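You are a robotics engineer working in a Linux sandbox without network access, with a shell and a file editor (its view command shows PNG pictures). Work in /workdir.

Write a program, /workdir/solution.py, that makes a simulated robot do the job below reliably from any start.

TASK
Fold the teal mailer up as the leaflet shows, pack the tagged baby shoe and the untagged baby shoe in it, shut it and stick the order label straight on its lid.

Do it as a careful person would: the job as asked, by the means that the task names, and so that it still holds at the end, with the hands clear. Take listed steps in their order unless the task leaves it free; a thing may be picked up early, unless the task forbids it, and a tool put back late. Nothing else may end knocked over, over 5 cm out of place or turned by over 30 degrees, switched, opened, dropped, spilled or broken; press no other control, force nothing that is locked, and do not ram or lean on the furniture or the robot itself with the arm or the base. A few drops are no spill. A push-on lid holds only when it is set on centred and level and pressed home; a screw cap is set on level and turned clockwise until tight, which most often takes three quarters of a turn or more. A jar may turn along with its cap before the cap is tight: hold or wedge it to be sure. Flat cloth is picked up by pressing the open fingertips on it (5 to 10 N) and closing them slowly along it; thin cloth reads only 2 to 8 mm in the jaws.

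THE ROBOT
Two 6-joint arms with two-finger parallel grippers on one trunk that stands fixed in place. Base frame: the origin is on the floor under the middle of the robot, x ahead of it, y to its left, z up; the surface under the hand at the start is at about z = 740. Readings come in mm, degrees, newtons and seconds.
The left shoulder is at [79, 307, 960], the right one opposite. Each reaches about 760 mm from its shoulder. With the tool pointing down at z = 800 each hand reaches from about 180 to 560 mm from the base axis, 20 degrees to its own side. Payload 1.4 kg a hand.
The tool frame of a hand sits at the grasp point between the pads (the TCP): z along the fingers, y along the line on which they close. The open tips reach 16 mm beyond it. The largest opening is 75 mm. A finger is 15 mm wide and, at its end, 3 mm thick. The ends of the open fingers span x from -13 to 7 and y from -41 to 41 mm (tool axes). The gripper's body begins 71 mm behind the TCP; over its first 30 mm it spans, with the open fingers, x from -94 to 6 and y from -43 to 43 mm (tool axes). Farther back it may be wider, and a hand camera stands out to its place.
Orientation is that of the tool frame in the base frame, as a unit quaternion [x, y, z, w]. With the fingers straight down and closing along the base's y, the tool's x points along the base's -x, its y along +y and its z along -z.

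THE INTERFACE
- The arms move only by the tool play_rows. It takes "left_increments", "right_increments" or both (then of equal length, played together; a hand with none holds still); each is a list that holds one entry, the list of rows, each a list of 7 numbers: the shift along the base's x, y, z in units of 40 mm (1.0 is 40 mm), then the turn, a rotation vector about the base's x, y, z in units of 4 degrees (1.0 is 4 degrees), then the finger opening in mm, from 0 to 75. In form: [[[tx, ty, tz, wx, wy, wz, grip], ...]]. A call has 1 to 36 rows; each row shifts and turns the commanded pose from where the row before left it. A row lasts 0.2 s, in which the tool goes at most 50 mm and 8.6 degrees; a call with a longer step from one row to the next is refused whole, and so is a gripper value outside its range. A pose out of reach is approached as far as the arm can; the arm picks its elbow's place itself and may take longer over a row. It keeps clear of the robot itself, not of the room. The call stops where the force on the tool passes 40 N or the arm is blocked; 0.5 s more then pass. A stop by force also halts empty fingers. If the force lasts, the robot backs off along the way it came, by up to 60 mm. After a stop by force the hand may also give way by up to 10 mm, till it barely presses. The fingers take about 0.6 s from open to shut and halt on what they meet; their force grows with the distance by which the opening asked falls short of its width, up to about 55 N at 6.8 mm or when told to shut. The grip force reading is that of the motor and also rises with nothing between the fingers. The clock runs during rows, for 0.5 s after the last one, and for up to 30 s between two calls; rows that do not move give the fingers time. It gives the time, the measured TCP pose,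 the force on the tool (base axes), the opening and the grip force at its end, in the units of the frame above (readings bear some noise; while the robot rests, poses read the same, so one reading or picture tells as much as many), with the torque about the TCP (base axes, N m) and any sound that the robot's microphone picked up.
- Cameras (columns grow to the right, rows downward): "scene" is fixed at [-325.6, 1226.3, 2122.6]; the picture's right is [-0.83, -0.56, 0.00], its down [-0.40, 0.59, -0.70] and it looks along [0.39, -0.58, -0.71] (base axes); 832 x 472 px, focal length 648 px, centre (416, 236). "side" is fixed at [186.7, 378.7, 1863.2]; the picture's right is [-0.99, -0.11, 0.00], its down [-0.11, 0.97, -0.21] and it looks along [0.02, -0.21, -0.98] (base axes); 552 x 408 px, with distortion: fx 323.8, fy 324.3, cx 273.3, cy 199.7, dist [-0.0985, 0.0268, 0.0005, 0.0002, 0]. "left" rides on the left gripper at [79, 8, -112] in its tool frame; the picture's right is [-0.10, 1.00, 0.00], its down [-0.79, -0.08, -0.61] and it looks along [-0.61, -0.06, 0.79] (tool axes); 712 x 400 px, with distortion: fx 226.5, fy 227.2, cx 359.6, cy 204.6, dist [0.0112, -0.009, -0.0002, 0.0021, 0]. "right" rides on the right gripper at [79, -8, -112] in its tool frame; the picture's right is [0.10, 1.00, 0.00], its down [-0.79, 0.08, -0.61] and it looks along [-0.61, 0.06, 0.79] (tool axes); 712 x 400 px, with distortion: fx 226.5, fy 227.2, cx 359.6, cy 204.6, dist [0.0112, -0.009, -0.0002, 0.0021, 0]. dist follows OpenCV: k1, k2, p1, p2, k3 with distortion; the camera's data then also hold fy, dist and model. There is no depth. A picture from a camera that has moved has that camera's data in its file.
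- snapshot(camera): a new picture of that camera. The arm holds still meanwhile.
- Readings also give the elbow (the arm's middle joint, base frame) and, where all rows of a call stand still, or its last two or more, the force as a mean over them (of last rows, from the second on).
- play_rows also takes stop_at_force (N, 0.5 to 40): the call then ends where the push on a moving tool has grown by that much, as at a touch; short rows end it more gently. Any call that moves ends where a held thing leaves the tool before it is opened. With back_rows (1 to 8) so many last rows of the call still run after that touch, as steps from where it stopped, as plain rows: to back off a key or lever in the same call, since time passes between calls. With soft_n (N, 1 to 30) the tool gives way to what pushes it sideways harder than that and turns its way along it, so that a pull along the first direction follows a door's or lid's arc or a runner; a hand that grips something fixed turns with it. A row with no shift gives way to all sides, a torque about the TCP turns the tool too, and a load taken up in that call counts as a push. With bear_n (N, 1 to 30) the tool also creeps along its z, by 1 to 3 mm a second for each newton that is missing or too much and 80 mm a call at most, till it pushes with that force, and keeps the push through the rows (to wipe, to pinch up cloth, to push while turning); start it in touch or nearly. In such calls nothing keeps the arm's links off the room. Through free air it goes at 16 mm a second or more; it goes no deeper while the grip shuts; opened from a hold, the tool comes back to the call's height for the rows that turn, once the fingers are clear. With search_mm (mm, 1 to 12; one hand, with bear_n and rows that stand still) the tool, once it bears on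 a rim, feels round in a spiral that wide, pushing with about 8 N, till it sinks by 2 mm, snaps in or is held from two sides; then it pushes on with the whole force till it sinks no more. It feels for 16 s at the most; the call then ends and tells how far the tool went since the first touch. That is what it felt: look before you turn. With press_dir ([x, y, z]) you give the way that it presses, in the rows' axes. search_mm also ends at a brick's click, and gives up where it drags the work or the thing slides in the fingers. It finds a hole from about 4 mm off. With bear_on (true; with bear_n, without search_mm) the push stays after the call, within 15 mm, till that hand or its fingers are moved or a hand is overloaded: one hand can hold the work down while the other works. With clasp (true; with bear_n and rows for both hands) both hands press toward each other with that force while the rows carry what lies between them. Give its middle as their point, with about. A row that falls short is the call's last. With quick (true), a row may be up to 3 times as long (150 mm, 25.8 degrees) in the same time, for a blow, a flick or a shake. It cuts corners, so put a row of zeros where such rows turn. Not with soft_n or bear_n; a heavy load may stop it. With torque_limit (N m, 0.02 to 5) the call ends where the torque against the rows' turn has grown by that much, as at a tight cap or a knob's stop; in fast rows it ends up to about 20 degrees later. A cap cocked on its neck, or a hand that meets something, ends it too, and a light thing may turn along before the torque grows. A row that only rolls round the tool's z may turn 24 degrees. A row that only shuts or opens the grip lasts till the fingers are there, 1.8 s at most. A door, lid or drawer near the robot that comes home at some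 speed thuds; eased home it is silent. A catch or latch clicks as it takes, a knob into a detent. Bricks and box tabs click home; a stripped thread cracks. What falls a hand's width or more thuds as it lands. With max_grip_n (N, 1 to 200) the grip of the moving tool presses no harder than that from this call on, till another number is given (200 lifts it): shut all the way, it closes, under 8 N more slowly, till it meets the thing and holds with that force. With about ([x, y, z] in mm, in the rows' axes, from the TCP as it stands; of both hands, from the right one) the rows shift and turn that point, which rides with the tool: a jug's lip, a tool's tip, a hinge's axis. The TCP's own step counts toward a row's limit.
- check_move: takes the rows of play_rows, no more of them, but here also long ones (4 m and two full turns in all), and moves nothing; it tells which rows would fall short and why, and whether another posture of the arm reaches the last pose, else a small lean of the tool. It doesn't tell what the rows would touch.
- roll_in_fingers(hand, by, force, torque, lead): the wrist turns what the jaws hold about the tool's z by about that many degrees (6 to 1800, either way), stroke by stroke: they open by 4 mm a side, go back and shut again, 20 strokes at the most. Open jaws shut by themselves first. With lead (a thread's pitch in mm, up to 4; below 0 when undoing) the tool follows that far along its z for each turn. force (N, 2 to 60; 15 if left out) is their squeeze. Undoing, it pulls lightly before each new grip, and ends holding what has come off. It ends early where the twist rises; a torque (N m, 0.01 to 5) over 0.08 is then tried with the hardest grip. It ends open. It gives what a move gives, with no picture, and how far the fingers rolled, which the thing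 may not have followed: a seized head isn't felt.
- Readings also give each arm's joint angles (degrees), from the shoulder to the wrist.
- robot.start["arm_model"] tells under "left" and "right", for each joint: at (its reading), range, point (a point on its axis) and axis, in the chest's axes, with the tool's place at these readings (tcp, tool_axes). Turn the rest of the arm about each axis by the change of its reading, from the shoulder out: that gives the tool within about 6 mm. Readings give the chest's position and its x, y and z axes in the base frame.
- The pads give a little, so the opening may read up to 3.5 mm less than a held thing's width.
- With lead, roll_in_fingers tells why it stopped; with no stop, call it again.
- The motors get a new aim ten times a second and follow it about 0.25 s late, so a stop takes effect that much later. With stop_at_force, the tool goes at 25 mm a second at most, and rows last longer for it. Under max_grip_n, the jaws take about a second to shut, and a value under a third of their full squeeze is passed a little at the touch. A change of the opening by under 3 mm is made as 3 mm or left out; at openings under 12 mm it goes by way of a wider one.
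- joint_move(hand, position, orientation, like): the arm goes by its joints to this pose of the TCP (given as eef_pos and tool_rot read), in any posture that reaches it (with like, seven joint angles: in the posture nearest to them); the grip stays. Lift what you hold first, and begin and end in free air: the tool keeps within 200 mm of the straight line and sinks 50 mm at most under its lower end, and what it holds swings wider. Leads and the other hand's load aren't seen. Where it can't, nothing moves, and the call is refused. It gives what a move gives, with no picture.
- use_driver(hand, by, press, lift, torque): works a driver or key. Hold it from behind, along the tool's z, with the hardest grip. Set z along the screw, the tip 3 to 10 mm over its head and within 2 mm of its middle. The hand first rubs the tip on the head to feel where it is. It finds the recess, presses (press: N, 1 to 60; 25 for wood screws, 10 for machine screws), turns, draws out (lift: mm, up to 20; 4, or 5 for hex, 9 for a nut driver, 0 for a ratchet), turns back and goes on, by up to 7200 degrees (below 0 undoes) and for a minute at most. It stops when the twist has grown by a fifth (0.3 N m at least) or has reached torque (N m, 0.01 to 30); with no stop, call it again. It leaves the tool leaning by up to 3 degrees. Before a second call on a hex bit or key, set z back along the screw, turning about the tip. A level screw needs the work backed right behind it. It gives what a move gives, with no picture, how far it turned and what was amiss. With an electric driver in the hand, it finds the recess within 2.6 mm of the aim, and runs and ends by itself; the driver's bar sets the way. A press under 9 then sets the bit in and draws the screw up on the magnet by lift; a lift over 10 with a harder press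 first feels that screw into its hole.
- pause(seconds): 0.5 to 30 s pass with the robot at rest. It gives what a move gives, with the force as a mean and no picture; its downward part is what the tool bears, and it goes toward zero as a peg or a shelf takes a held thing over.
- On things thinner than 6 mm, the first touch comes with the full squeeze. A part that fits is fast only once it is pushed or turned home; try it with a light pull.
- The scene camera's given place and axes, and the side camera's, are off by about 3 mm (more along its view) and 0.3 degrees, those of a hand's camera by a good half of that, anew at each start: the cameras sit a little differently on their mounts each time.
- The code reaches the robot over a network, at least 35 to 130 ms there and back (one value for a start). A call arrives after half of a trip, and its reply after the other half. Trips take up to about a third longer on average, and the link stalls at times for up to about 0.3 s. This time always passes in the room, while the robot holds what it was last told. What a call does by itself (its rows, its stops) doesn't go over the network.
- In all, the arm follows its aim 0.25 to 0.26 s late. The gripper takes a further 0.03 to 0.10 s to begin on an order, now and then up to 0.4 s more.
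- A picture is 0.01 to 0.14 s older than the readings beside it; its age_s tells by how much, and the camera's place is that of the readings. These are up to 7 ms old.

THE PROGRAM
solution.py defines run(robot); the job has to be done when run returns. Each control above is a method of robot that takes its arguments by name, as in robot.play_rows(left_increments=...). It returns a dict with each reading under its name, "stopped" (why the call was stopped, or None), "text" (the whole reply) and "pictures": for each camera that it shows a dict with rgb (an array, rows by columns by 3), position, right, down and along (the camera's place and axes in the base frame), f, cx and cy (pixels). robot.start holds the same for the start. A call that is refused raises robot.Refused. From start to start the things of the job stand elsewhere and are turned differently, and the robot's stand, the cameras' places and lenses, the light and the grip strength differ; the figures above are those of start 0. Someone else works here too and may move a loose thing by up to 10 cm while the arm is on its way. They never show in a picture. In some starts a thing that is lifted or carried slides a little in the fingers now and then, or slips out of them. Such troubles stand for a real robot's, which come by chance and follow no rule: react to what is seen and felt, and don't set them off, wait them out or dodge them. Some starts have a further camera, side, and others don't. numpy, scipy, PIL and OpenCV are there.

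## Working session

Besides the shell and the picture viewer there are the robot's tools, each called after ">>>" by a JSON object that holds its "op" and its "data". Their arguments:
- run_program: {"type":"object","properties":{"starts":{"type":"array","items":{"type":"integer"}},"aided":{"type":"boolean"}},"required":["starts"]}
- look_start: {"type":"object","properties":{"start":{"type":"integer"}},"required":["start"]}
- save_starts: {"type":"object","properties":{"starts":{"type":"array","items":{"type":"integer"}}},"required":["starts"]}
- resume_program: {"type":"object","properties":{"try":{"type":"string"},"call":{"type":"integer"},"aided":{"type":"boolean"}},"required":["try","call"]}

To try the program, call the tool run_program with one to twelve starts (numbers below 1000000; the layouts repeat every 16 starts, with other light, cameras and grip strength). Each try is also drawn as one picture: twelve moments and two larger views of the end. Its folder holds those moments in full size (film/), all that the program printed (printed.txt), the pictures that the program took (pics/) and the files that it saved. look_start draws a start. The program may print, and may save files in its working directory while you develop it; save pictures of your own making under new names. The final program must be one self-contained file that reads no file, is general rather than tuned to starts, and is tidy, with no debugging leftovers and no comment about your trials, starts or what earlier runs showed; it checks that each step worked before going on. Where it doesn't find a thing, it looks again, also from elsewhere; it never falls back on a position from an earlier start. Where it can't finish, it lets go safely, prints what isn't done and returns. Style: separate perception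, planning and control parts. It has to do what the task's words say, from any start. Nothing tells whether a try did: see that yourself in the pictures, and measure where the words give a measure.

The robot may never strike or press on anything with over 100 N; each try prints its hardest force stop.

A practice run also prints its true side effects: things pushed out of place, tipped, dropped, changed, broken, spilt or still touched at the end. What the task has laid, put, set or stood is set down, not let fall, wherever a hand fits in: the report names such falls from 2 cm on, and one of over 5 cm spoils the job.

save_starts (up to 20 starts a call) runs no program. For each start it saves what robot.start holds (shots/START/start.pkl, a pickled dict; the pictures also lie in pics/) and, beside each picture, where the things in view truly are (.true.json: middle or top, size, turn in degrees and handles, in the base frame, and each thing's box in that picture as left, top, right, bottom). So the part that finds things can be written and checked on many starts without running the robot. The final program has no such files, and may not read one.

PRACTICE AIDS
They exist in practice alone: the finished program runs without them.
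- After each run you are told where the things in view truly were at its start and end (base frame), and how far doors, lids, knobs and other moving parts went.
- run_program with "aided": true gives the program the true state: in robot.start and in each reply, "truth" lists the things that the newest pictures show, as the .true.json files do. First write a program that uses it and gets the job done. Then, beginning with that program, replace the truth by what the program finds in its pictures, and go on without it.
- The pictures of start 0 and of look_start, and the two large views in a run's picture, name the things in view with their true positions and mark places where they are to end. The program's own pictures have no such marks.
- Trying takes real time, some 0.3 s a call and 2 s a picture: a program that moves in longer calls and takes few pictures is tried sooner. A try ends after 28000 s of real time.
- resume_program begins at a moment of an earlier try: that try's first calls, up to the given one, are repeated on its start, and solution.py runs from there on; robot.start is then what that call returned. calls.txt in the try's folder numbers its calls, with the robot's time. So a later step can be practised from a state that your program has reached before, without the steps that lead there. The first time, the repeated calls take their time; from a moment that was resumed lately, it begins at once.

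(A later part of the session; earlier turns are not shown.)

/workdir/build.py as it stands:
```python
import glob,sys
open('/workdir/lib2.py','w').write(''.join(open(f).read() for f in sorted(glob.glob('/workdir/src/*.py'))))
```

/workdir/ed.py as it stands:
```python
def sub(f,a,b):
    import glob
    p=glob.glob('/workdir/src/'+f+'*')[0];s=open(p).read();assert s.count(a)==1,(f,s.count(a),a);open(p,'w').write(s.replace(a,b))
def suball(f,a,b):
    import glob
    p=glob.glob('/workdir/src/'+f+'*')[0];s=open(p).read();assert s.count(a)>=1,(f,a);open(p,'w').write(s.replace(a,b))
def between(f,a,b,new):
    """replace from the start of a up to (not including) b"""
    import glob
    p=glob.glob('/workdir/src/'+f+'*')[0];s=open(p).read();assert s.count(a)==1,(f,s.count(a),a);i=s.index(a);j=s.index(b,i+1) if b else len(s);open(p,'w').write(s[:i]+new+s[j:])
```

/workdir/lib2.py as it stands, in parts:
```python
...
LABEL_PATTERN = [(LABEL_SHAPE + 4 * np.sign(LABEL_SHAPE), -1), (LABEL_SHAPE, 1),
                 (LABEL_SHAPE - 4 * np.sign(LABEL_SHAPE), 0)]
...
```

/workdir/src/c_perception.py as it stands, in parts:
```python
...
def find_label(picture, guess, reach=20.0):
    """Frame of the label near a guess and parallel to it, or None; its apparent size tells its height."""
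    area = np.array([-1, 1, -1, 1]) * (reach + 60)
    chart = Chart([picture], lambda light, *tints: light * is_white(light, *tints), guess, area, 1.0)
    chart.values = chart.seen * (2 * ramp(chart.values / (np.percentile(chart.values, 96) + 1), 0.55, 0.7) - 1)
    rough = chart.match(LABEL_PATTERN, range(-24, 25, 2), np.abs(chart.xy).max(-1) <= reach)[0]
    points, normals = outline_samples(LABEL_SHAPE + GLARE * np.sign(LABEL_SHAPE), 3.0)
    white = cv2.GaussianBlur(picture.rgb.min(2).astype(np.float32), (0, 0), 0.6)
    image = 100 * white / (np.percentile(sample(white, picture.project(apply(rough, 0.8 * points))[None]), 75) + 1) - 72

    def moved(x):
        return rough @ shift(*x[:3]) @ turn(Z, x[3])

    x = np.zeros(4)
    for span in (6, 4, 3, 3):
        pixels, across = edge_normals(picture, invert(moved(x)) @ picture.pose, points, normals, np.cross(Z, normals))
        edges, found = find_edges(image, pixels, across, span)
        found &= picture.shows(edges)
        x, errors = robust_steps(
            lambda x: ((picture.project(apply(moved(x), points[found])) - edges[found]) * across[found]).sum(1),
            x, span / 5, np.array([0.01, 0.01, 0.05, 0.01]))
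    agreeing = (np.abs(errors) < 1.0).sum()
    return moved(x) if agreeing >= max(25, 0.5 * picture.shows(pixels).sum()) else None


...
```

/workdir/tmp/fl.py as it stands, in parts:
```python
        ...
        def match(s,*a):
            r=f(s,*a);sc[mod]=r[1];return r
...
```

```bash
cd /workdir; python3 - <<'EOF'
from ed import *
sub('c_','''    rough = chart.match(LABEL_PATTERN, range(-24, 25, 2), np.abs(chart.xy).max(-1) <= reach)[0]
''','''    rough, score = chart.match(LABEL_PATTERN, range(-24, 25, 2), np.abs(chart.xy).max(-1) <= reach)
    if score < 0.33:
        return None
''')
EOF
python3 build.py; grep -n "^class \|^def " src/d_recipes.py; sed -n '/^class Flap/,/^class BackWall/p' src/d_recipes.py; sed -n '/^def side_shape/,/^class Packing/p' src/d_recipes.py
```

```text
7:class Way:
24:def attitude(inward=0.0, ahead=0.0, yaw=0.0):
29:class Bench:
47:def ray(angle, run=X):
52:def crease_moment(angle, stiffness):
57:def by(hand, ways):
62:class Press:
79:class Flap:
144:class FoldedFlap(Flap):
186:def first_folds(lid_side):
199:class BackWall:
226:class Ear:
257:def ear_axes(sign, lean, angle):
263:def on_inner_wall(outer, rolled, radius, y):
269:def side_shape(mailer, hand):
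274:class OuterWall(Flap):
330:class Uprights:
362:class InnerWall:
426:class Lid:
492:class LabelGrip:
class Flap:
    """A flat panel that the closed fingers prise up by its edge, so far that it stays a little raised."""

    TOP, MOST_LEAN, ENOUGH = 38.0, 32.0, 8.0

    def __init__(self, name, bench, holder, hinge, run, length, stiffness, rotation=attitude()):
        self.name, self.bench, self.hand, self.holder = name, bench, bench.hand, holder
        self.hinge, self.run = np.array([*hinge, 0.0]), np.array([*run, 0.0])
        self.length, self.stiffness, self.rotation = length, stiffness, rotation
        self.doubtful, self.prised = {name: (-3, 105)}, {name: 14}
        self.edge = bench.axes @ (self.hinge + length * self.run)
        self.inward = bench.axes @ -self.run
        self.grip = max(4.6, 1.6 + 1.45 * stiffness)
        self.hover = self.prise(length + 12, 0).lifted(60)

    def slope(self, mailer):
        return mailer.folds[self.name]

    def hinge_at(self, slope):
        return self.hinge

    def finger(self, outward, above=0.0):
        """A point at the lower corner of the fingers' ends, so far outward from between the jaws."""
        corner = np.clip(-20 * self.rotation[2, 0], -5, 5)
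        return np.array([corner, np.sign(self.rotation[:, 1] @ self.run) * outward, TIP[2] - above])

    def way(self, finger, opening, lean, radius, angle, radial, across):
        """A finger at a radius and angle about the crease, pushing toward the crease and across the card."""
        push = across * ray(angle + 90, self.run) - radial * ray(angle, self.run)
        return self.bench.way(spin(np.cross(Z, self.run) * lean) @ self.rotation, finger,
                              self.hinge_at(angle) + radius * ray(angle, self.run), opening, push)

    def prise(self, radius, angle, radial=0.0, across=0.0):
        """The fingers lean over the card as it rises, which keeps its edge on their flank."""
        lean = np.clip(4 + 0.82 * angle, 4, self.MOST_LEAN)
        return self.way(self.finger(-3), 0, -lean, radius, angle, radial, across)

    def radius(self, tool):
        return np.hypot(*np.array([self.run, Z]) @ (self.bench.locate(tool, self.finger(-3)) - self.hinge))

    def landing(self, overhangs, attempt=0):
        """Down beside the edge: on the table, or just below the card where that overhangs the table."""
        if overhangs:
            return [self.prise(self.length + 7, -5)]
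        return [self.prise(self.length + 7, 0, across=-force) for force in (1, 2.5, 5 + attempt)]

    def catching(self, overhangs, attempt):
        """Each new attempt bears a little harder on the table."""
        if overhangs:
            return [self.prise(self.length, -5, self.grip)]
        return [self.prise(self.length, 0, 1.5 * self.grip + attempt, -5 - attempt),
                self.prise(self.length, 0, self.grip, -1 - attempt)]

    def lifting(self, radius):
        ways = [self.prise(radius, angle, self.grip, crease_moment(angle, self.stiffness) / self.length)
                for angle in np.linspace(0, self.TOP, 7)]
        return ways + ways[-1:]

    def leaving(self, radius):
        return [self.prise(radius + 2, self.TOP), self.prise(radius + 16, self.TOP - 8), self.hover]

    def ways(self):
        return self.holder.ways() + by(self.hand, [self.hover, self.landing(False)[0], *self.lifting(self.length)[::3]])


class FoldedFlap(Flap):
    """One finger of the open jaws then folds the flap far over, so that it springs back to about upright."""

    def __init__(self, *flap, last, press, rest, dwell=1, leans=(10, 30), peek=0.0, onward=1.0):
        super().__init__(*flap)
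        self.last, self.press, self.rest = last, press, rest
        self.dwell, self.leans, self.peek, self.onward = dwell, leans, peek, onward

    def sweep(self, radius, angle, radial=0.0, across=0.0, progress=0.0, above=0.0, opening=40.0):
        return self.way(self.finger(opening / 2, above), opening, np.interp(progress, (0, 1), self.leans),
                        radius, angle, radial, across)

    def behind(self, angle):
        """The finger beside the raised edge, which is to meet it a little above the tip."""
        above = min(12.0, self.length * sind(angle) - 2)
        return self.sweep(self.length, angle, above=above).on(shift(*(-12 * self.inward))), above

    def sweeping(self, start):
        """From behind the raised flap over to its last angle."""
        above, radius = self.behind(start)[1], self.length - (13 if self.onward == 1 else 15)
        ways = [self.sweep(self.length, angle, np.interp(angle, (25, 55, 85), (self.grip - 1.3, 2, 0)),
                           crease_moment(angle, self.stiffness) / self.length, (angle - start) / 130,
                           np.interp(angle, (start, 85), (above, 12)))
                for angle in np.linspace(start, 85, 6)]
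        stages = [(angle, 0) for angle in np.linspace(100, self.last, 4)] + [(self.last, self.press)] * self.dwell
        for angle, extra in stages:
            way = self.sweep(radius, angle, 0, crease_moment(angle, self.stiffness) / radius + extra,
                             (angle - start) / 130, opening=np.interp(angle, (100, 140), (40, 22)))
            ways.append(Way(way.tool, way.opening, way.push * (self.onward, self.onward, 1), way.point))
        return ways

    def returning(self):
        radius = self.length - 13
        clear = self.sweep(radius + 8, 70, progress=0.3)
        return [self.sweep(radius, self.last - 10, progress=1, opening=22),
                self.sweep(radius + 4, 120, progress=0.6, opening=34), clear, clear.lifted(35),
                clear.lifted(70).on(shift(*self.peek * self.inward))]

    def ways(self):
        return super().ways() + by(self.hand, self.sweeping(20)[::2] + self.returning()[-1:])


def first_folds(lid_side):
    """Front wall, far wing, near wing and tuck flap of a blank whose lid points to that side."""
    lid, front = Bench(lid_side, lid_side), Bench(OTHER[lid_side], lid_side)
    on_base, on_lid = Press(lid, attitude(40), (30, -30), 17), Press(front, attitude(45), (-155, -10), 14)
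    wings = [FoldedFlap(f"{side} wing", lid, on_lid, (195, sign * WING_X), (0, sign), WING_END - WING_X, 2.0,
                        attitude(20, 0, 90), leans=(9, 9), last=175, press=9, rest=90, dwell=4, onward=0.6)
             for side, sign in ((OTHER[lid_side], 1), (lid_side, -1))]
    return [FoldedFlap("front", front, on_base, (WALL_Y, -30), (1, 0), WALL_H, 3.0, last=152, press=2.5, rest=73,
                       peek=50),
            *wings,
            FoldedFlap("tuck", lid, on_lid, (TUCK_Y, -10), (1, 0), TUCK_END - TUCK_Y, 3.0, last=172, press=2, rest=89)]


class BackWall:
def side_shape(mailer, hand):
    """The outer wall's angle and the mean of the two creases above it."""
    return mailer.folds[f"{hand} outer"], (mailer.folds[f"{hand} top"] + mailer.folds[f"{hand} inner"]) / 2


class OuterWall(Flap):
    """The side panel is taken up by its edge, pinched, and pulled far over once, so that it stays steep."""

    TOP, MOST_LEAN, ENOUGH, Y_AT = 42.0, 26.0, 6.0, -8.0

    def __init__(self, hand):
        holder = {"right": Press(Bench("left"), attitude(30, 0, 90), (25, -5), 16),
                  "left": Press(Bench("right"), attitude(15), (25, -30), 16)}[hand]
        super().__init__(f"{hand} outer", Bench(hand), holder, (146.2, self.Y_AT), (1, 0), INNER_END - 146.2, 1.2)
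        self.doubtful = {self.name: (-3, 75), f"{hand} inner": (-6, 45)}
        self.prised = {self.name: 3, f"{hand} top": 4, f"{hand} inner": 4}
        self.result = {f"{hand} outer": 56, f"{hand} top": 3, f"{hand} inner": -2}
        self.viewpoint = self.bench.way(attitude(20), TIP, (165, -75, 135), 30)

    def slope(self, mailer):
        return np.dot(side_shape(mailer, self.hand), (1, 2))

    def hinge_at(self, slope):
        """The outer wall takes a share of the slope and lifts the creases above it."""
        return (SIDE_X, self.Y_AT, 0) + (self.hinge[0] - SIDE_X) * ray(0.3 * max(slope, 0))

    def astride(self, target, opening, lean=10.0, push=(0, 0, 0)):
        return self.bench.way(attitude(lean), (0, -opening / 2, 0), target, opening, push)

    def rim(self, outer, rolled):
        """The inner wall's edge, or as near to it as the pads get."""
        return np.maximum(on_inner_wall(outer, rolled, 57, self.Y_AT), (-np.inf, -np.inf, 18))

    def reaching(self, *shape):
        return [self.astride(self.rim(*shape) + offset, 45) for offset in ((13, 0, 30), (11, 0, 0))]

    def gathering(self, outer, rolled):
        """One finger pushes the edge up and the jaws shut on it."""
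        stages = ((2, 12, 45, 10, 0.2), (6, 20, 45, 10, 0.4), (14, 27, 32, 6, 0.6), (25, 31, 16, 3, 0.6))
        ways = [self.astride(self.rim(outer, rolled), 45, 10, -X)]
        for low, more, opening, lean, force in stages:
            slope, low = low + 2 * more, max(low, outer)
            if slope > outer + 2 * rolled:
                ways.append(self.astride(self.rim(low, (slope - low) / 2), opening, lean,
                                         force * ray(slope + 90) - ray(slope) * lean / 10))
        return ways + [self.pinch(max(outer, 25), (87 - max(outer, 25)) / 2)]

    def pinch(self, outer, rolled, share=1.0):
        return self.bench.way(attitude(90 - outer - 2 * rolled), np.zeros(3),
                              on_inner_wall(outer, rolled, 57, self.Y_AT), 0,
                              share * crease_moment(outer, 2) / WALL_H * ray(outer + 90))

    def raising(self, outer):
        stages = ((40, 23), (55, 15), (70, 7), (88, -3, 1.2), (104, -12, 1.5), *[(118, -19, 1.8)] * 3, (90, -8, 0.6),
                  (60, 1, 0))
        return [self.pinch(*stage) for stage in stages if stage[0] > min(outer, 59)]

    def ways(self):
        return super().ways() + by(self.hand, self.reaching(0, 0) + self.raising(0)[::2] + [self.viewpoint])


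class Uprights:
    """One hand holds the front wall upright; the other draws the back wall up by its ear, then bears on both ears."""

    FINGER = (0, -39, 16)

    def __init__(self, hand):
        self.hand, self.helper = hand, OTHER[hand]

    def pinch(self, height=28.0, opening=0.0, force=0.0, wall=90.0):
        target = (45, -WALL_Y - 32 * cosd(wall), height)
        return Bench(self.hand).way(attitude(30, 0, 90), TIP, target, opening, -force * Z)

    def on_ear(self, lean, push=(0, 0, 0), inward=0.0, ahead=-2.0):
        up, along = ear_axes(1, lean, 82)
        target = (EAR_X - inward, WALL_Y, CARD / 2) + 55.2 * up + 23 * along
        return Bench(self.helper).way(attitude(18, ahead, 90), self.FINGER, target, 75, push)

    def drawing(self, lean):
        return [self.on_ear(lean).lifted(3), self.on_ear(lean, -Z), self.on_ear(lean - 1, (-0.4, -0.5, -2.5), 1),
                self.on_ear(lean - 5, (-1, -1, -3.5), 4), self.on_ear(12, (-1, -0.8, -4), 4)]

    def bearing(self, tool):
        """The rest of the way, with a sideways push that corrects the finger's drift so far."""
        aside = -1 + np.clip(0.2 * (83.5 - Bench(self.helper).locate(tool, self.FINGER)[0]), -1.5, 1.5)
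        last = self.on_ear(-1, (aside, 0, -9), 4, 0)
        return [self.on_ear(6, (aside, -0.6, -4), 4), self.on_ear(0, (aside, -0.3, -5), 4, 0),
                Way(last.tool, 75, last.push)]

    def ways(self):
        return by(self.hand, [self.pinch()]) + by(self.helper, [self.on_ear(30), self.on_ear(0)])


class InnerWall:
    """One finger pushes the side upright, both roll the inner wall down, clamp it and push its tabs home."""

    Y_AT = -20.0

    def __init__(self, hand, first):
        self.name, self.hand, self.bench = f"{hand} inner", hand, Bench(hand)
        self.uprights = Uprights(hand) if first else None
        self.holder = None if first else Press(Bench(OTHER[hand]), attitude(20, 12), (26, -25), 14)
        self.result = {f"{hand} outer": 90, f"{hand} top": 88, f"{hand} inner": 92, "front": 90, "back": 91,
                       f"{hand} front ear": 90, f"{hand} back ear": 90}
        self.sprung = {f"{hand} outer": 54, f"{hand} top": 42, f"{hand} inner": 48}
        self.hover = self.inner_finger((195, -75, 130), 28, 0)

    def inner_finger(self, target, lean, opening, push=(0, 0, 0)):
        return self.bench.way(attitude(lean), (0, opening / 2 + 3, 16), target, opening, push)

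    def outer_finger(self, height, lean, opening, down=0.0, inward=1.0):
        return self.bench.way(attitude(lean, np.interp(lean, (0, 20), (12, 0))), (0, -max(opening, 6) / 2, 16),
                              (86.8, self.Y_AT, height), opening, (-inward, 0, -down))

    def behind(self, outer, rolled, lean, opening=0.0, force=0.0, off=0.0):
        """One finger on the back of the inner wall, or so far off it."""
        slope = outer + 2 * rolled
        return self.inner_finger(on_inner_wall(outer, rolled, 39, self.Y_AT) + off * ray(slope - 90),
                                 max(lean, 95 - slope), opening, force * ray(slope + 90))

    def reaching(self, outer, rolled):
        near = self.behind(outer, rolled, 38, off=22)
        return [Way(near.tool @ shift(z=-45), 0), near]

    def raising(self, outer, rolled):
        stages = ((33, 12, 38, 5, 0), (45, 17, 44, 20, 0.3), (58, 19, 50, 38, 0.5), (70, 20, 55, 48, 0.7),
                  (80, 21, 55, 48, 1), (90, 21, 55, 48, 1.2))
        return [self.behind(outer, rolled, 38)] + [self.behind(stage[0], max(rolled, stage[1]), *stage[2:])
                                                   for stage in stages if stage[0] > min(outer, 75)]

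    def rolling(self):
        return [self.outer_finger(*stage) for stage in ((50, 38, 48, 1, 1.2), (49, 18, 44, 2, 1.2),
                                                        (42, 4, 39, 2.5, 1.2), (28, 0, 31, 2.5, 1.2), (15, 0, 22, 2))]

    def clamp(self, down=0.0):
        return self.outer_finger(14, 0, 0, down)

    def astride(self, height, opening):
        return self.bench.way(attitude(0, 12), TIP, (EAR_X, self.Y_AT - max(0, height - 13) / 12, height), opening)

    def on_top(self):
        """Presses on the strip between the two walls."""
        return [Press(self.bench, attitude(24, 0, 90), (EAR_X + 0.7, y), force, BOX_HEIGHT)
                for y, force in ((-5, 15), (-28, 22))]

    def ways(self):
        ways = by(self.hand, self.reaching(54, 0) + self.raising(54, 0)[::2] + self.rolling()[::2] + [self.clamp(18)])
        return ways + (self.uprights or self.holder).ways()


EARS = [Ear(hand, wall) for hand in ("right", "left") for wall in ("front", "back")]
OUTER_WALLS = [OuterWall("right"), OuterWall("left")]
INNER_WALLS = [InnerWall("right", first=True), InnerWall("left", first=False)]

LABEL_PLACE = shift(*LABEL_ON_LID, BOX_HEIGHT)


class Lid:
    """One hand's closed fingers raise the lid while the other holds the box.

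    That one then bears on the tuck flap, which bends it in and keeps the light box from being pushed away."""

    RESULT = {"lid": 90, "tuck": 90, "left wing": 90, "right wing": 90}
    UPRIGHT = 100.0
    # How far the lid is ajar, the tuck flap's fold and the force on it, the slant and share of the push on the lid.
    STAGES = ((95, 100, 1.0, 90, 0.1), (88, 108, 1.4, 80, 0.4), (78, 111, 1.6, 68, 0.6), (66, 112, 1.7, 55, 0.7),
              (54, 112, 1.7, 45, 0.8), (42, 112, 1.7, 35, 0.9), (34, 112, 1.7, 30, 1.0), (26, 112, 1.7, 26, 1.0))

    def __init__(self, hand):
        self.hand, self.helper = hand, OTHER[hand]

    @staticmethod
    def on_lid(ajar, along, above, x):
        return (x, WALL_Y, 59) + along * ray(ajar, -Y) + above * ray(ajar + 90, -Y)

    @staticmethod
    def ajar(mailer):
        return 180 - mailer.folds["back"] - mailer.folds["lid"]

    def pinch(self, height=47.0, opening=0.0, force=0.0, x=40.0, y=-WALL_Y):
        return Bench(self.helper).way(attitude(60, 0, 90), TIP, (x, y, height), opening, (0, force / 4, -force))

    def unpinching(self):
        return [self.pinch(), *[self.pinch(opening=14)] * 2, self.pinch(75, 14, x=55), self.pinch(100, 0, x=65, y=-85)]

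    def push(self, ajar, slant=None, share=1.0, off=0.0, aside=0.0):
        """The fingers on the lid when it is so far ajar; they push at a slant from straight down."""
        slant = ajar if slant is None else slant
        along, x = np.interp(ajar, (60, 100), (68, 76)), np.interp(ajar, (100, 150), (15, 35))
        force = share * 3 * (8 + 0.45 * max(0, 147 - ajar)) / along / cosd(ajar - slant)
        above = 1.5 + off + max(0, -cosd(ajar)) * (0.6 * (WING_X - x) + 3)
        rotation = attitude(np.interp(ajar, (50, 88), (45, 68)), np.interp(ajar, (110, 150), (0, 12)))
        return Bench(self.hand).way(rotation, (5, 0, 16), self.on_lid(ajar, along, above, x + aside), 0,
                                    -force * ray(slant + 90, -Y))

    def raising(self, start):
        """Up and over, and back to where the lid stands almost by itself."""
        stages = ((140,), (125,), (110,), (92, 80), (82, 65), (72, 52), (72, 52), (86, 80, 0.6))
        return ([self.push(start)] + [self.push(*stage) for stage in stages if stage[0] < start]
                + [self.push(self.UPRIGHT, share=0.25)])

    def guide(self, ajar, fold, force=0.0, radius=36.0, off=0.0):
        """The helper's fingers on the outside of the tuck flap, which they also draw along."""
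        along, outward = ray(ajar - fold, -Y), ray(ajar - fold + 90, -Y)
        target = self.on_lid(ajar, TUCK_Y - LID_Y, 0, 5) + radius * along + (4 + off) * outward
        return Bench(self.helper).way(attitude(45, 10, 90), TIP, target, 0, force * (0.3 * along - outward))

    def tucking(self, start):
        """The ways of both hands."""
        stages = [stage for stage in self.STAGES if stage[0] < start - 3]
        return {self.helper: [self.guide(start, 88)] + [self.guide(*stage[:3]) for stage in stages]
                + [self.guide(18, 108, 1.6, 27), self.guide(18, 100, 0, 22, 30)],
                self.hand: [self.push(start, share=0.2)] + [self.push(stage[0], *stage[3:]) for stage in stages]
                + [self.push(15, 18, 1.4), self.push(12, 0, 1.4)]}

    def closing(self):
        return [self.push(6, 0, 1.5), self.push(0, 0, 1.5), self.push(0, 0, 3)]

    def ways(self):
        return (by(self.hand, [self.push(154, share=0, off=14, aside=100), *self.raising(154)[::2], self.push(0)])
                + by(self.helper, [self.pinch(), self.unpinching()[-1], *self.tucking(100)[self.helper][::3]]))


class LabelGrip:
    """A pinch on the label's free end; its ways lie in the label's frame.

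    Where there is no room for a flat hand, a steep one scoops the end up on its lower finger first."""

    PITCH, HANG, HELD = 35.0, 41.0, 8.5
    DEPTH, FREE = LABEL_LENGTH / 2 - HELD, LABEL_LENGTH - HELD

    def __init__(self, hand, skew, camera_side, steepness=PITCH):
        self.hand, self.helper, self.skew, self.camera_side = hand, OTHER[hand], skew, camera_side
        self.steepness = steepness
        self.opening = max(24.0, (self.HELD * sind(steepness) + 7) / cosd(steepness))

    def way(self, y, z, opening, pitch=PITCH, by_lower_finger=False):
        rotation = spin(ray(90 - pitch, Y) * self.skew) @ facing(ray(-pitch, Y), X * self.camera_side)
        lower = -np.sign(rotation[:, 1] @ (Y + Z)) * opening / 2 * by_lower_finger
        return Way(place(rotation, TIP + lower * Y, (0, y, z)), opening)

    def under_edge(self, y, z, opening):
        """The lower finger's spot for the label's edge is so far from where that edge lies."""
        tip = (0, y - LABEL_LENGTH / 2, z) + self.HELD * ray(-self.steepness, Y)
        return self.way(*tip[1:], opening, self.steepness, True)

    def hover(self):
        return self.under_edge(-40 * cosd(self.steepness), 40 * sind(self.steepness) ** 3, self.opening)

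    def reaching(self):
        return self.under_edge(-7, -2, self.opening)

    def scooping(self):
        """The edge is led along the curve that it takes as the label bends up."""
        bends = self.steepness / 70 * np.array([0, 1 / 3, 2 / 3, 1, 1])
        return [self.under_edge(0.5 + 13 * bend**2.3, 22 * bend, opening)
                for bend, opening in zip(bends, (*np.linspace(self.opening, 12, 4), 0))]

    def peeling(self):
        return [self.way(y, z, 0, self.steepness)
                for y, z in ((-22, 28), (-8, 55), (-8, 35 + self.FREE * sind(self.steepness)))]

    def label_in_tool(self):
        """Frame of the label as it hangs from the fingers."""
        return invert(self.way(0, 0, 0).tool) @ turn(X, -self.HANG) @ shift(y=self.DEPTH)

    def load(self):
        """Spheres that cover the label, in the tool's frame."""
        return np.c_[apply(self.label_in_tool(), raised(rectangle(-22, 22, 0, 35))), np.full(4, 8.0)]

    def laying(self):
        """The label's far end meets the lid first and stays put while the rest is let down."""
        return [self.way(LABEL_LENGTH / 2 - self.FREE * cosd(angle), self.FREE * sind(angle), 0)
                for angle in (self.HANG, 33, 25, 16, 9)]

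    def unsticking(self):
        """The jaws open and tip up, which peels the glue off the lower finger."""
        y = 2 - self.DEPTH
        return ([self.way(y, 10, 0)] + [self.way(y, 8, 16, by_lower_finger=True)] * 2
                + [self.way(y + 2, 4, 16, 55, True), self.way(y + 2, 4, 10, 70, True)])

    def withdrawing(self):
        y = 2 - self.DEPTH
        return [self.way(y - 30, 4, 10, 70, True), self.way(y - 30, 50, 10, 60)]

    def press(self, x, y, force):
        """The helper bears on a spot of the label's place on the lid; its way lies in the mailer's frame."""
        spot = (-SIDE[self.helper] * (LABEL_ON_LID[0] + x), LABEL_ON_LID[1] + y)
        return Press(Bench(self.helper), attitude(55, -20, 60), spot, force, BOX_HEIGHT)

    def viewpoints(self):
        """Where the helper's camera faces the label that hangs over the box."""
        return [Bench(self.helper).way(attitude(*angles), TIP, (0, y, 190), 75)
                for angles, y in (((45, 8, 120), 70), ((30, 15, 90), 90))]

    def steadying(self):
        return self.press(SIDE[self.hand] * (LABEL_WIDTH / 2 + 22), -6, 6)

    def pinning(self):
        return self.press(0, 15, 12)

    def meetings(self):
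        """Ways, in the mailer's frame, at which both hands are at the same time."""
        pairs = ((self.laying()[0], self.steadying()), (self.unsticking()[-1], self.pinning()),
                 (self.withdrawing()[-1], self.pinning()))
        return [{self.hand: way.on(LABEL_PLACE), self.helper: press.landing[0]} for way, press in pairs]

    def ways(self):
        return (by(self.hand, [way.on(LABEL_PLACE) for way in self.laying()[::4] + self.withdrawing()])
                + by(self.helper, [self.press(20, 35, 0).hover, self.press(20, -35, 0).hover, self.steadying().hover,
                                   self.viewpoints()[0]]))
```

```bash
cd /workdir; sed -n '/STEP 17/,$p' runs/091_start74/log.txt | cut -c1-230 | head -90
```

```text
STEP 17 call 253 t=542 cpu=45 raise the right outer wall
  look 257 l (380,179,-91) mv 2/0 err(1,-1,0) tilt 0 F=72/73 [n307 ov0.97]  0.4s
  pinch the front wall 1.1
  look 263 l (359,161,-86) mv 1/0 err(-1,-0,0) tilt 0  [n308 ov0.96]  0.3s
  look 266 rl (358,161,-86) mv 1/0 err(-1,-1,0) tilt 0 Ro=-1/0 Ri=0/0 [n628 ov0.97]  0.9s
  look 269 r (357,161,-86) mv 1/0 err(-1,-2,1) tilt 0  [n337 ov0.98]  0.3s
  look 274 r (359,161,-86) mv 1/0 err(-1,-1,0) tilt 0 Ro=1/0 Ri=7/6 [n337 ov0.98]  0.5s
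  pinch the inner wall 1.0
  look 280 r (346,165,-89) mv 13/2 err(-6,-13,-2) tilt 0 F=73/58 Ro=55/58 [n118 ov0.88]  0.7s
STEP 18 call 280 t=597 cpu=49 raise the left outer wall
  look 284 l (359,159,-87) mv 14/2 err(1,-1,-0) tilt 0 F=57/58 [n289 ov0.96]  0.7s
  pinch the front wall 1.3
  look 291 l (358,159,-87) mv 2/0 err(1,-1,-0) tilt 0 F=59/73 [n247 ov0.90]  0.5s
  look 294 lr (359,162,-87) mv 3/0 err(-2,-1,-0) tilt 0 F=64/73 Lo=-2/0 Li=6/0 [n471 ov0.90]  1.4s
  look 297 l (359,161,-87) mv 1/0 err(-1,-0,-0) tilt 0 Li=6/0 [n278 ov0.95]  0.3s
  look 302 l (358,162,-86) mv 1/0 err(-2,-1,-0) tilt 0 Lo=-1/0 Li=5/-1 [n309 ov0.96]  0.5s
  pinch the inner wall 0.8
  look 308 l (359,159,-86) mv 3/1 err(1,-0,1) tilt 0 Lo=51/32 Lt=3/32 Li=-2/6 [n189 ov0.86]  0.5s
STEP 19 call 308 t=656 cpu=54 lock the right side
  look 311 r (357,164,-87) mv 5/1 err(-4,-2,-0) tilt 0 F=71/72 Lo=49/32 Lt=3/32 Li=-2/6 [n387 ov0.96]  0.5s
  pinch the front wall 1.3
  look 316 l (356,163,-86) mv 2/0 err(0,-1,-0) tilt 0 B=50 Lo=48/28 Lt=3/31 Li=-2/6 [n396 ov0.79]  0.4s
  look 325 r (356,173,-85) mv 11/1 err(-10,1,1) tilt 4 Lo=47/22 Lt=3/31 Li=-2/6 Ro=59 [n304 ov0.93]  0.6s
  ! 330 None ['heard: click, click'] [1.2, -0.2, 7.8] [-0.7, -1.5, 15.6] lock_side:2684/roll_side_in:2658
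STEP 20 call 331 t=709 cpu=56 lock the left side
  look 335 lr (354,171,-85) mv 3/0 err(-0,-1,1) tilt 0 Lo=38 Li=-2/6 [n615 ov0.93]  0.9s
  look 338 l (355,172,-85) mv 1/0 err(-1,-1,0) tilt 0 Lo=38/23 Li=-2/6 [n328 ov0.93]  0.5s
  ! 341 stopped in row 2 (right hand): the force on the tool passed its limit at 40 N (the readings are from after the stop); the commanded pose is now the measured one [] [-1.0, 0.7, 2.2] [0.0, -0.9, -0.1] lock_side:2684/roll_sid
>> Trouble trying to lock the left side: a move was stopped (stopped in row 2 (right hand): the force on the tool passed its limit at 40 N (the readings are from after the stop); the commanded pose is now the measured one).
  look 354 lr (326,176,-79) mv 29/6 err(3,28,2) tilt 32 Lo=27/50 Lt=42/53 Li=48/55 [n108 ov0.73]  1.3s
>> Trouble trying to lock the left side: the mailer was not where it had been.
  look 361 l (295,164,-73) mv 34/5 err(-1,-1,0) tilt 0 F=90/90 Lo=27/50 Lt=42/53 Li=48/55 [n255 ov0.96]  0.5s
>> Trouble trying to lock the left side: the mailer was not where it had been.
  look 366 l (296,163,-74) mv 2/0 err(1,-1,-0) tilt 0 F=91/90 Lo=27/50 Li=48/55 [n256 ov0.99]  0.5s
  pinch the front wall 1.1
  look 373 l (371,154,-94) mv 4/0 err(-1,-3,-0) tilt 0 Lo=27/50 Li=48/55 [n266 ov0.98]  0.3s
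  look 376 lr (372,153,-93) mv 1/0 err(-0,-1,0) tilt 0 Lo=70/50 Li=48/55 [n580 ov0.93]  0.8s
  look 379 l (372,155,-93) mv 2/0 err(-2,-2,0) tilt 0 Lo=69/50 Li=48/55 [n255 ov0.95]  0.4s
  ! 381 stopped in row 6 (left hand): the force on the tool passed its limit at 42 N (the readings are from after the stop); the commanded pose is now the measured one [] [-0.3, -0.1, 2.6] [0.4, 0.0, 0.2] lock_side:2684/roll_side_
>> Trouble trying to lock the left side: a move was stopped (stopped in row 6 (left hand): the force on the tool passed its limit at 42 N (the readings are from after the stop); the commanded pose is now the measured one).
  look 393 l (370,151,-92) mv 4/1 err(2,-0,0) tilt 0 F=89/90 Lo=54/47 Lt=42/51 Li=48/56 [n249 ov0.98]  0.5s
  pinch the front wall 1.1
  look 399 l (359,142,-88) mv 3/0 err(-0,-1,0) tilt 0 Lt=41/51 Li=48/56 [n291 ov0.97]  0.4s
  look 402 lr (358,145,-88) mv 3/0 err(-3,-1,1) tilt 0 Lo=67 Lt=42/51 Li=48/56 [n550 ov0.93]  0.9s
  look 405 l (358,145,-88) mv 1/0 err(-3,-1,1) tilt 0 Lo=67/46 Li=48/56 [n237 ov0.94]  0.4s
  ! 414 stopped in row 10 (right hand): the force on the tool passed its limit at 40 N (the readings are from after the stop); the commanded pose is now the measured one [] [-0.2, 0.9, 0.5] [0.5, 0.7, 0.2] lock_side:2684/roll_side
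>> Trouble trying to lock the left side: a move was stopped (stopped in row 10 (right hand): the force on the tool passed its limit at 40 N (the readings are from after the stop); the commanded pose is now the measured one).
GAVE UP
TRUE tagged b(-348,106,-89)z21 untagged(-364,-52,-97)z21 order la(313,60,-33)z75 Rt=87 Ro=90 Ri=92 Rfe=90 Rbe=90 F=88 B=88 Li=100 Lt=83 Lfe=90 Lo=40 Lbe=90 Lw=90 lid=-60 T=87 Rw=93
END call 425 t=941 cpu=74
```

```bash
cd /workdir; cat tmp/v.py; python3 tmp/v.py 091_start74:302,308,335,336,376,377,402,403
```

```text
import sys;sys.path[:0]=['/workdir']
from off import *
def view(items,cols=2,scale=1,model=True,crop=None):
    ims=[]
    for run,ns in items:
        M=metas(run)
        for m in M:
            if m['n'] in ns:
                p=pic(m);im=draw(p,Mailer(*m['mailer']) if model and m['mailer'] else None)
                if m['camera']!='scene': im=im[::-1,::-1].copy()
                cv2.putText(im,f"{run} {m['n']} {m['camera']}",(5,15),0,.5,(255,0,0),1);ims.append(im)
    sheet(ims,cols,scale=scale)
if __name__=='__main__':
    a=sys.argv[1:];model='-n' not in a;a=[x for x in a if x!='-n']
    view([(x.split(':')[0],list(map(int,x.split(':')[1].split(',')))) for x in a],model=model)
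```

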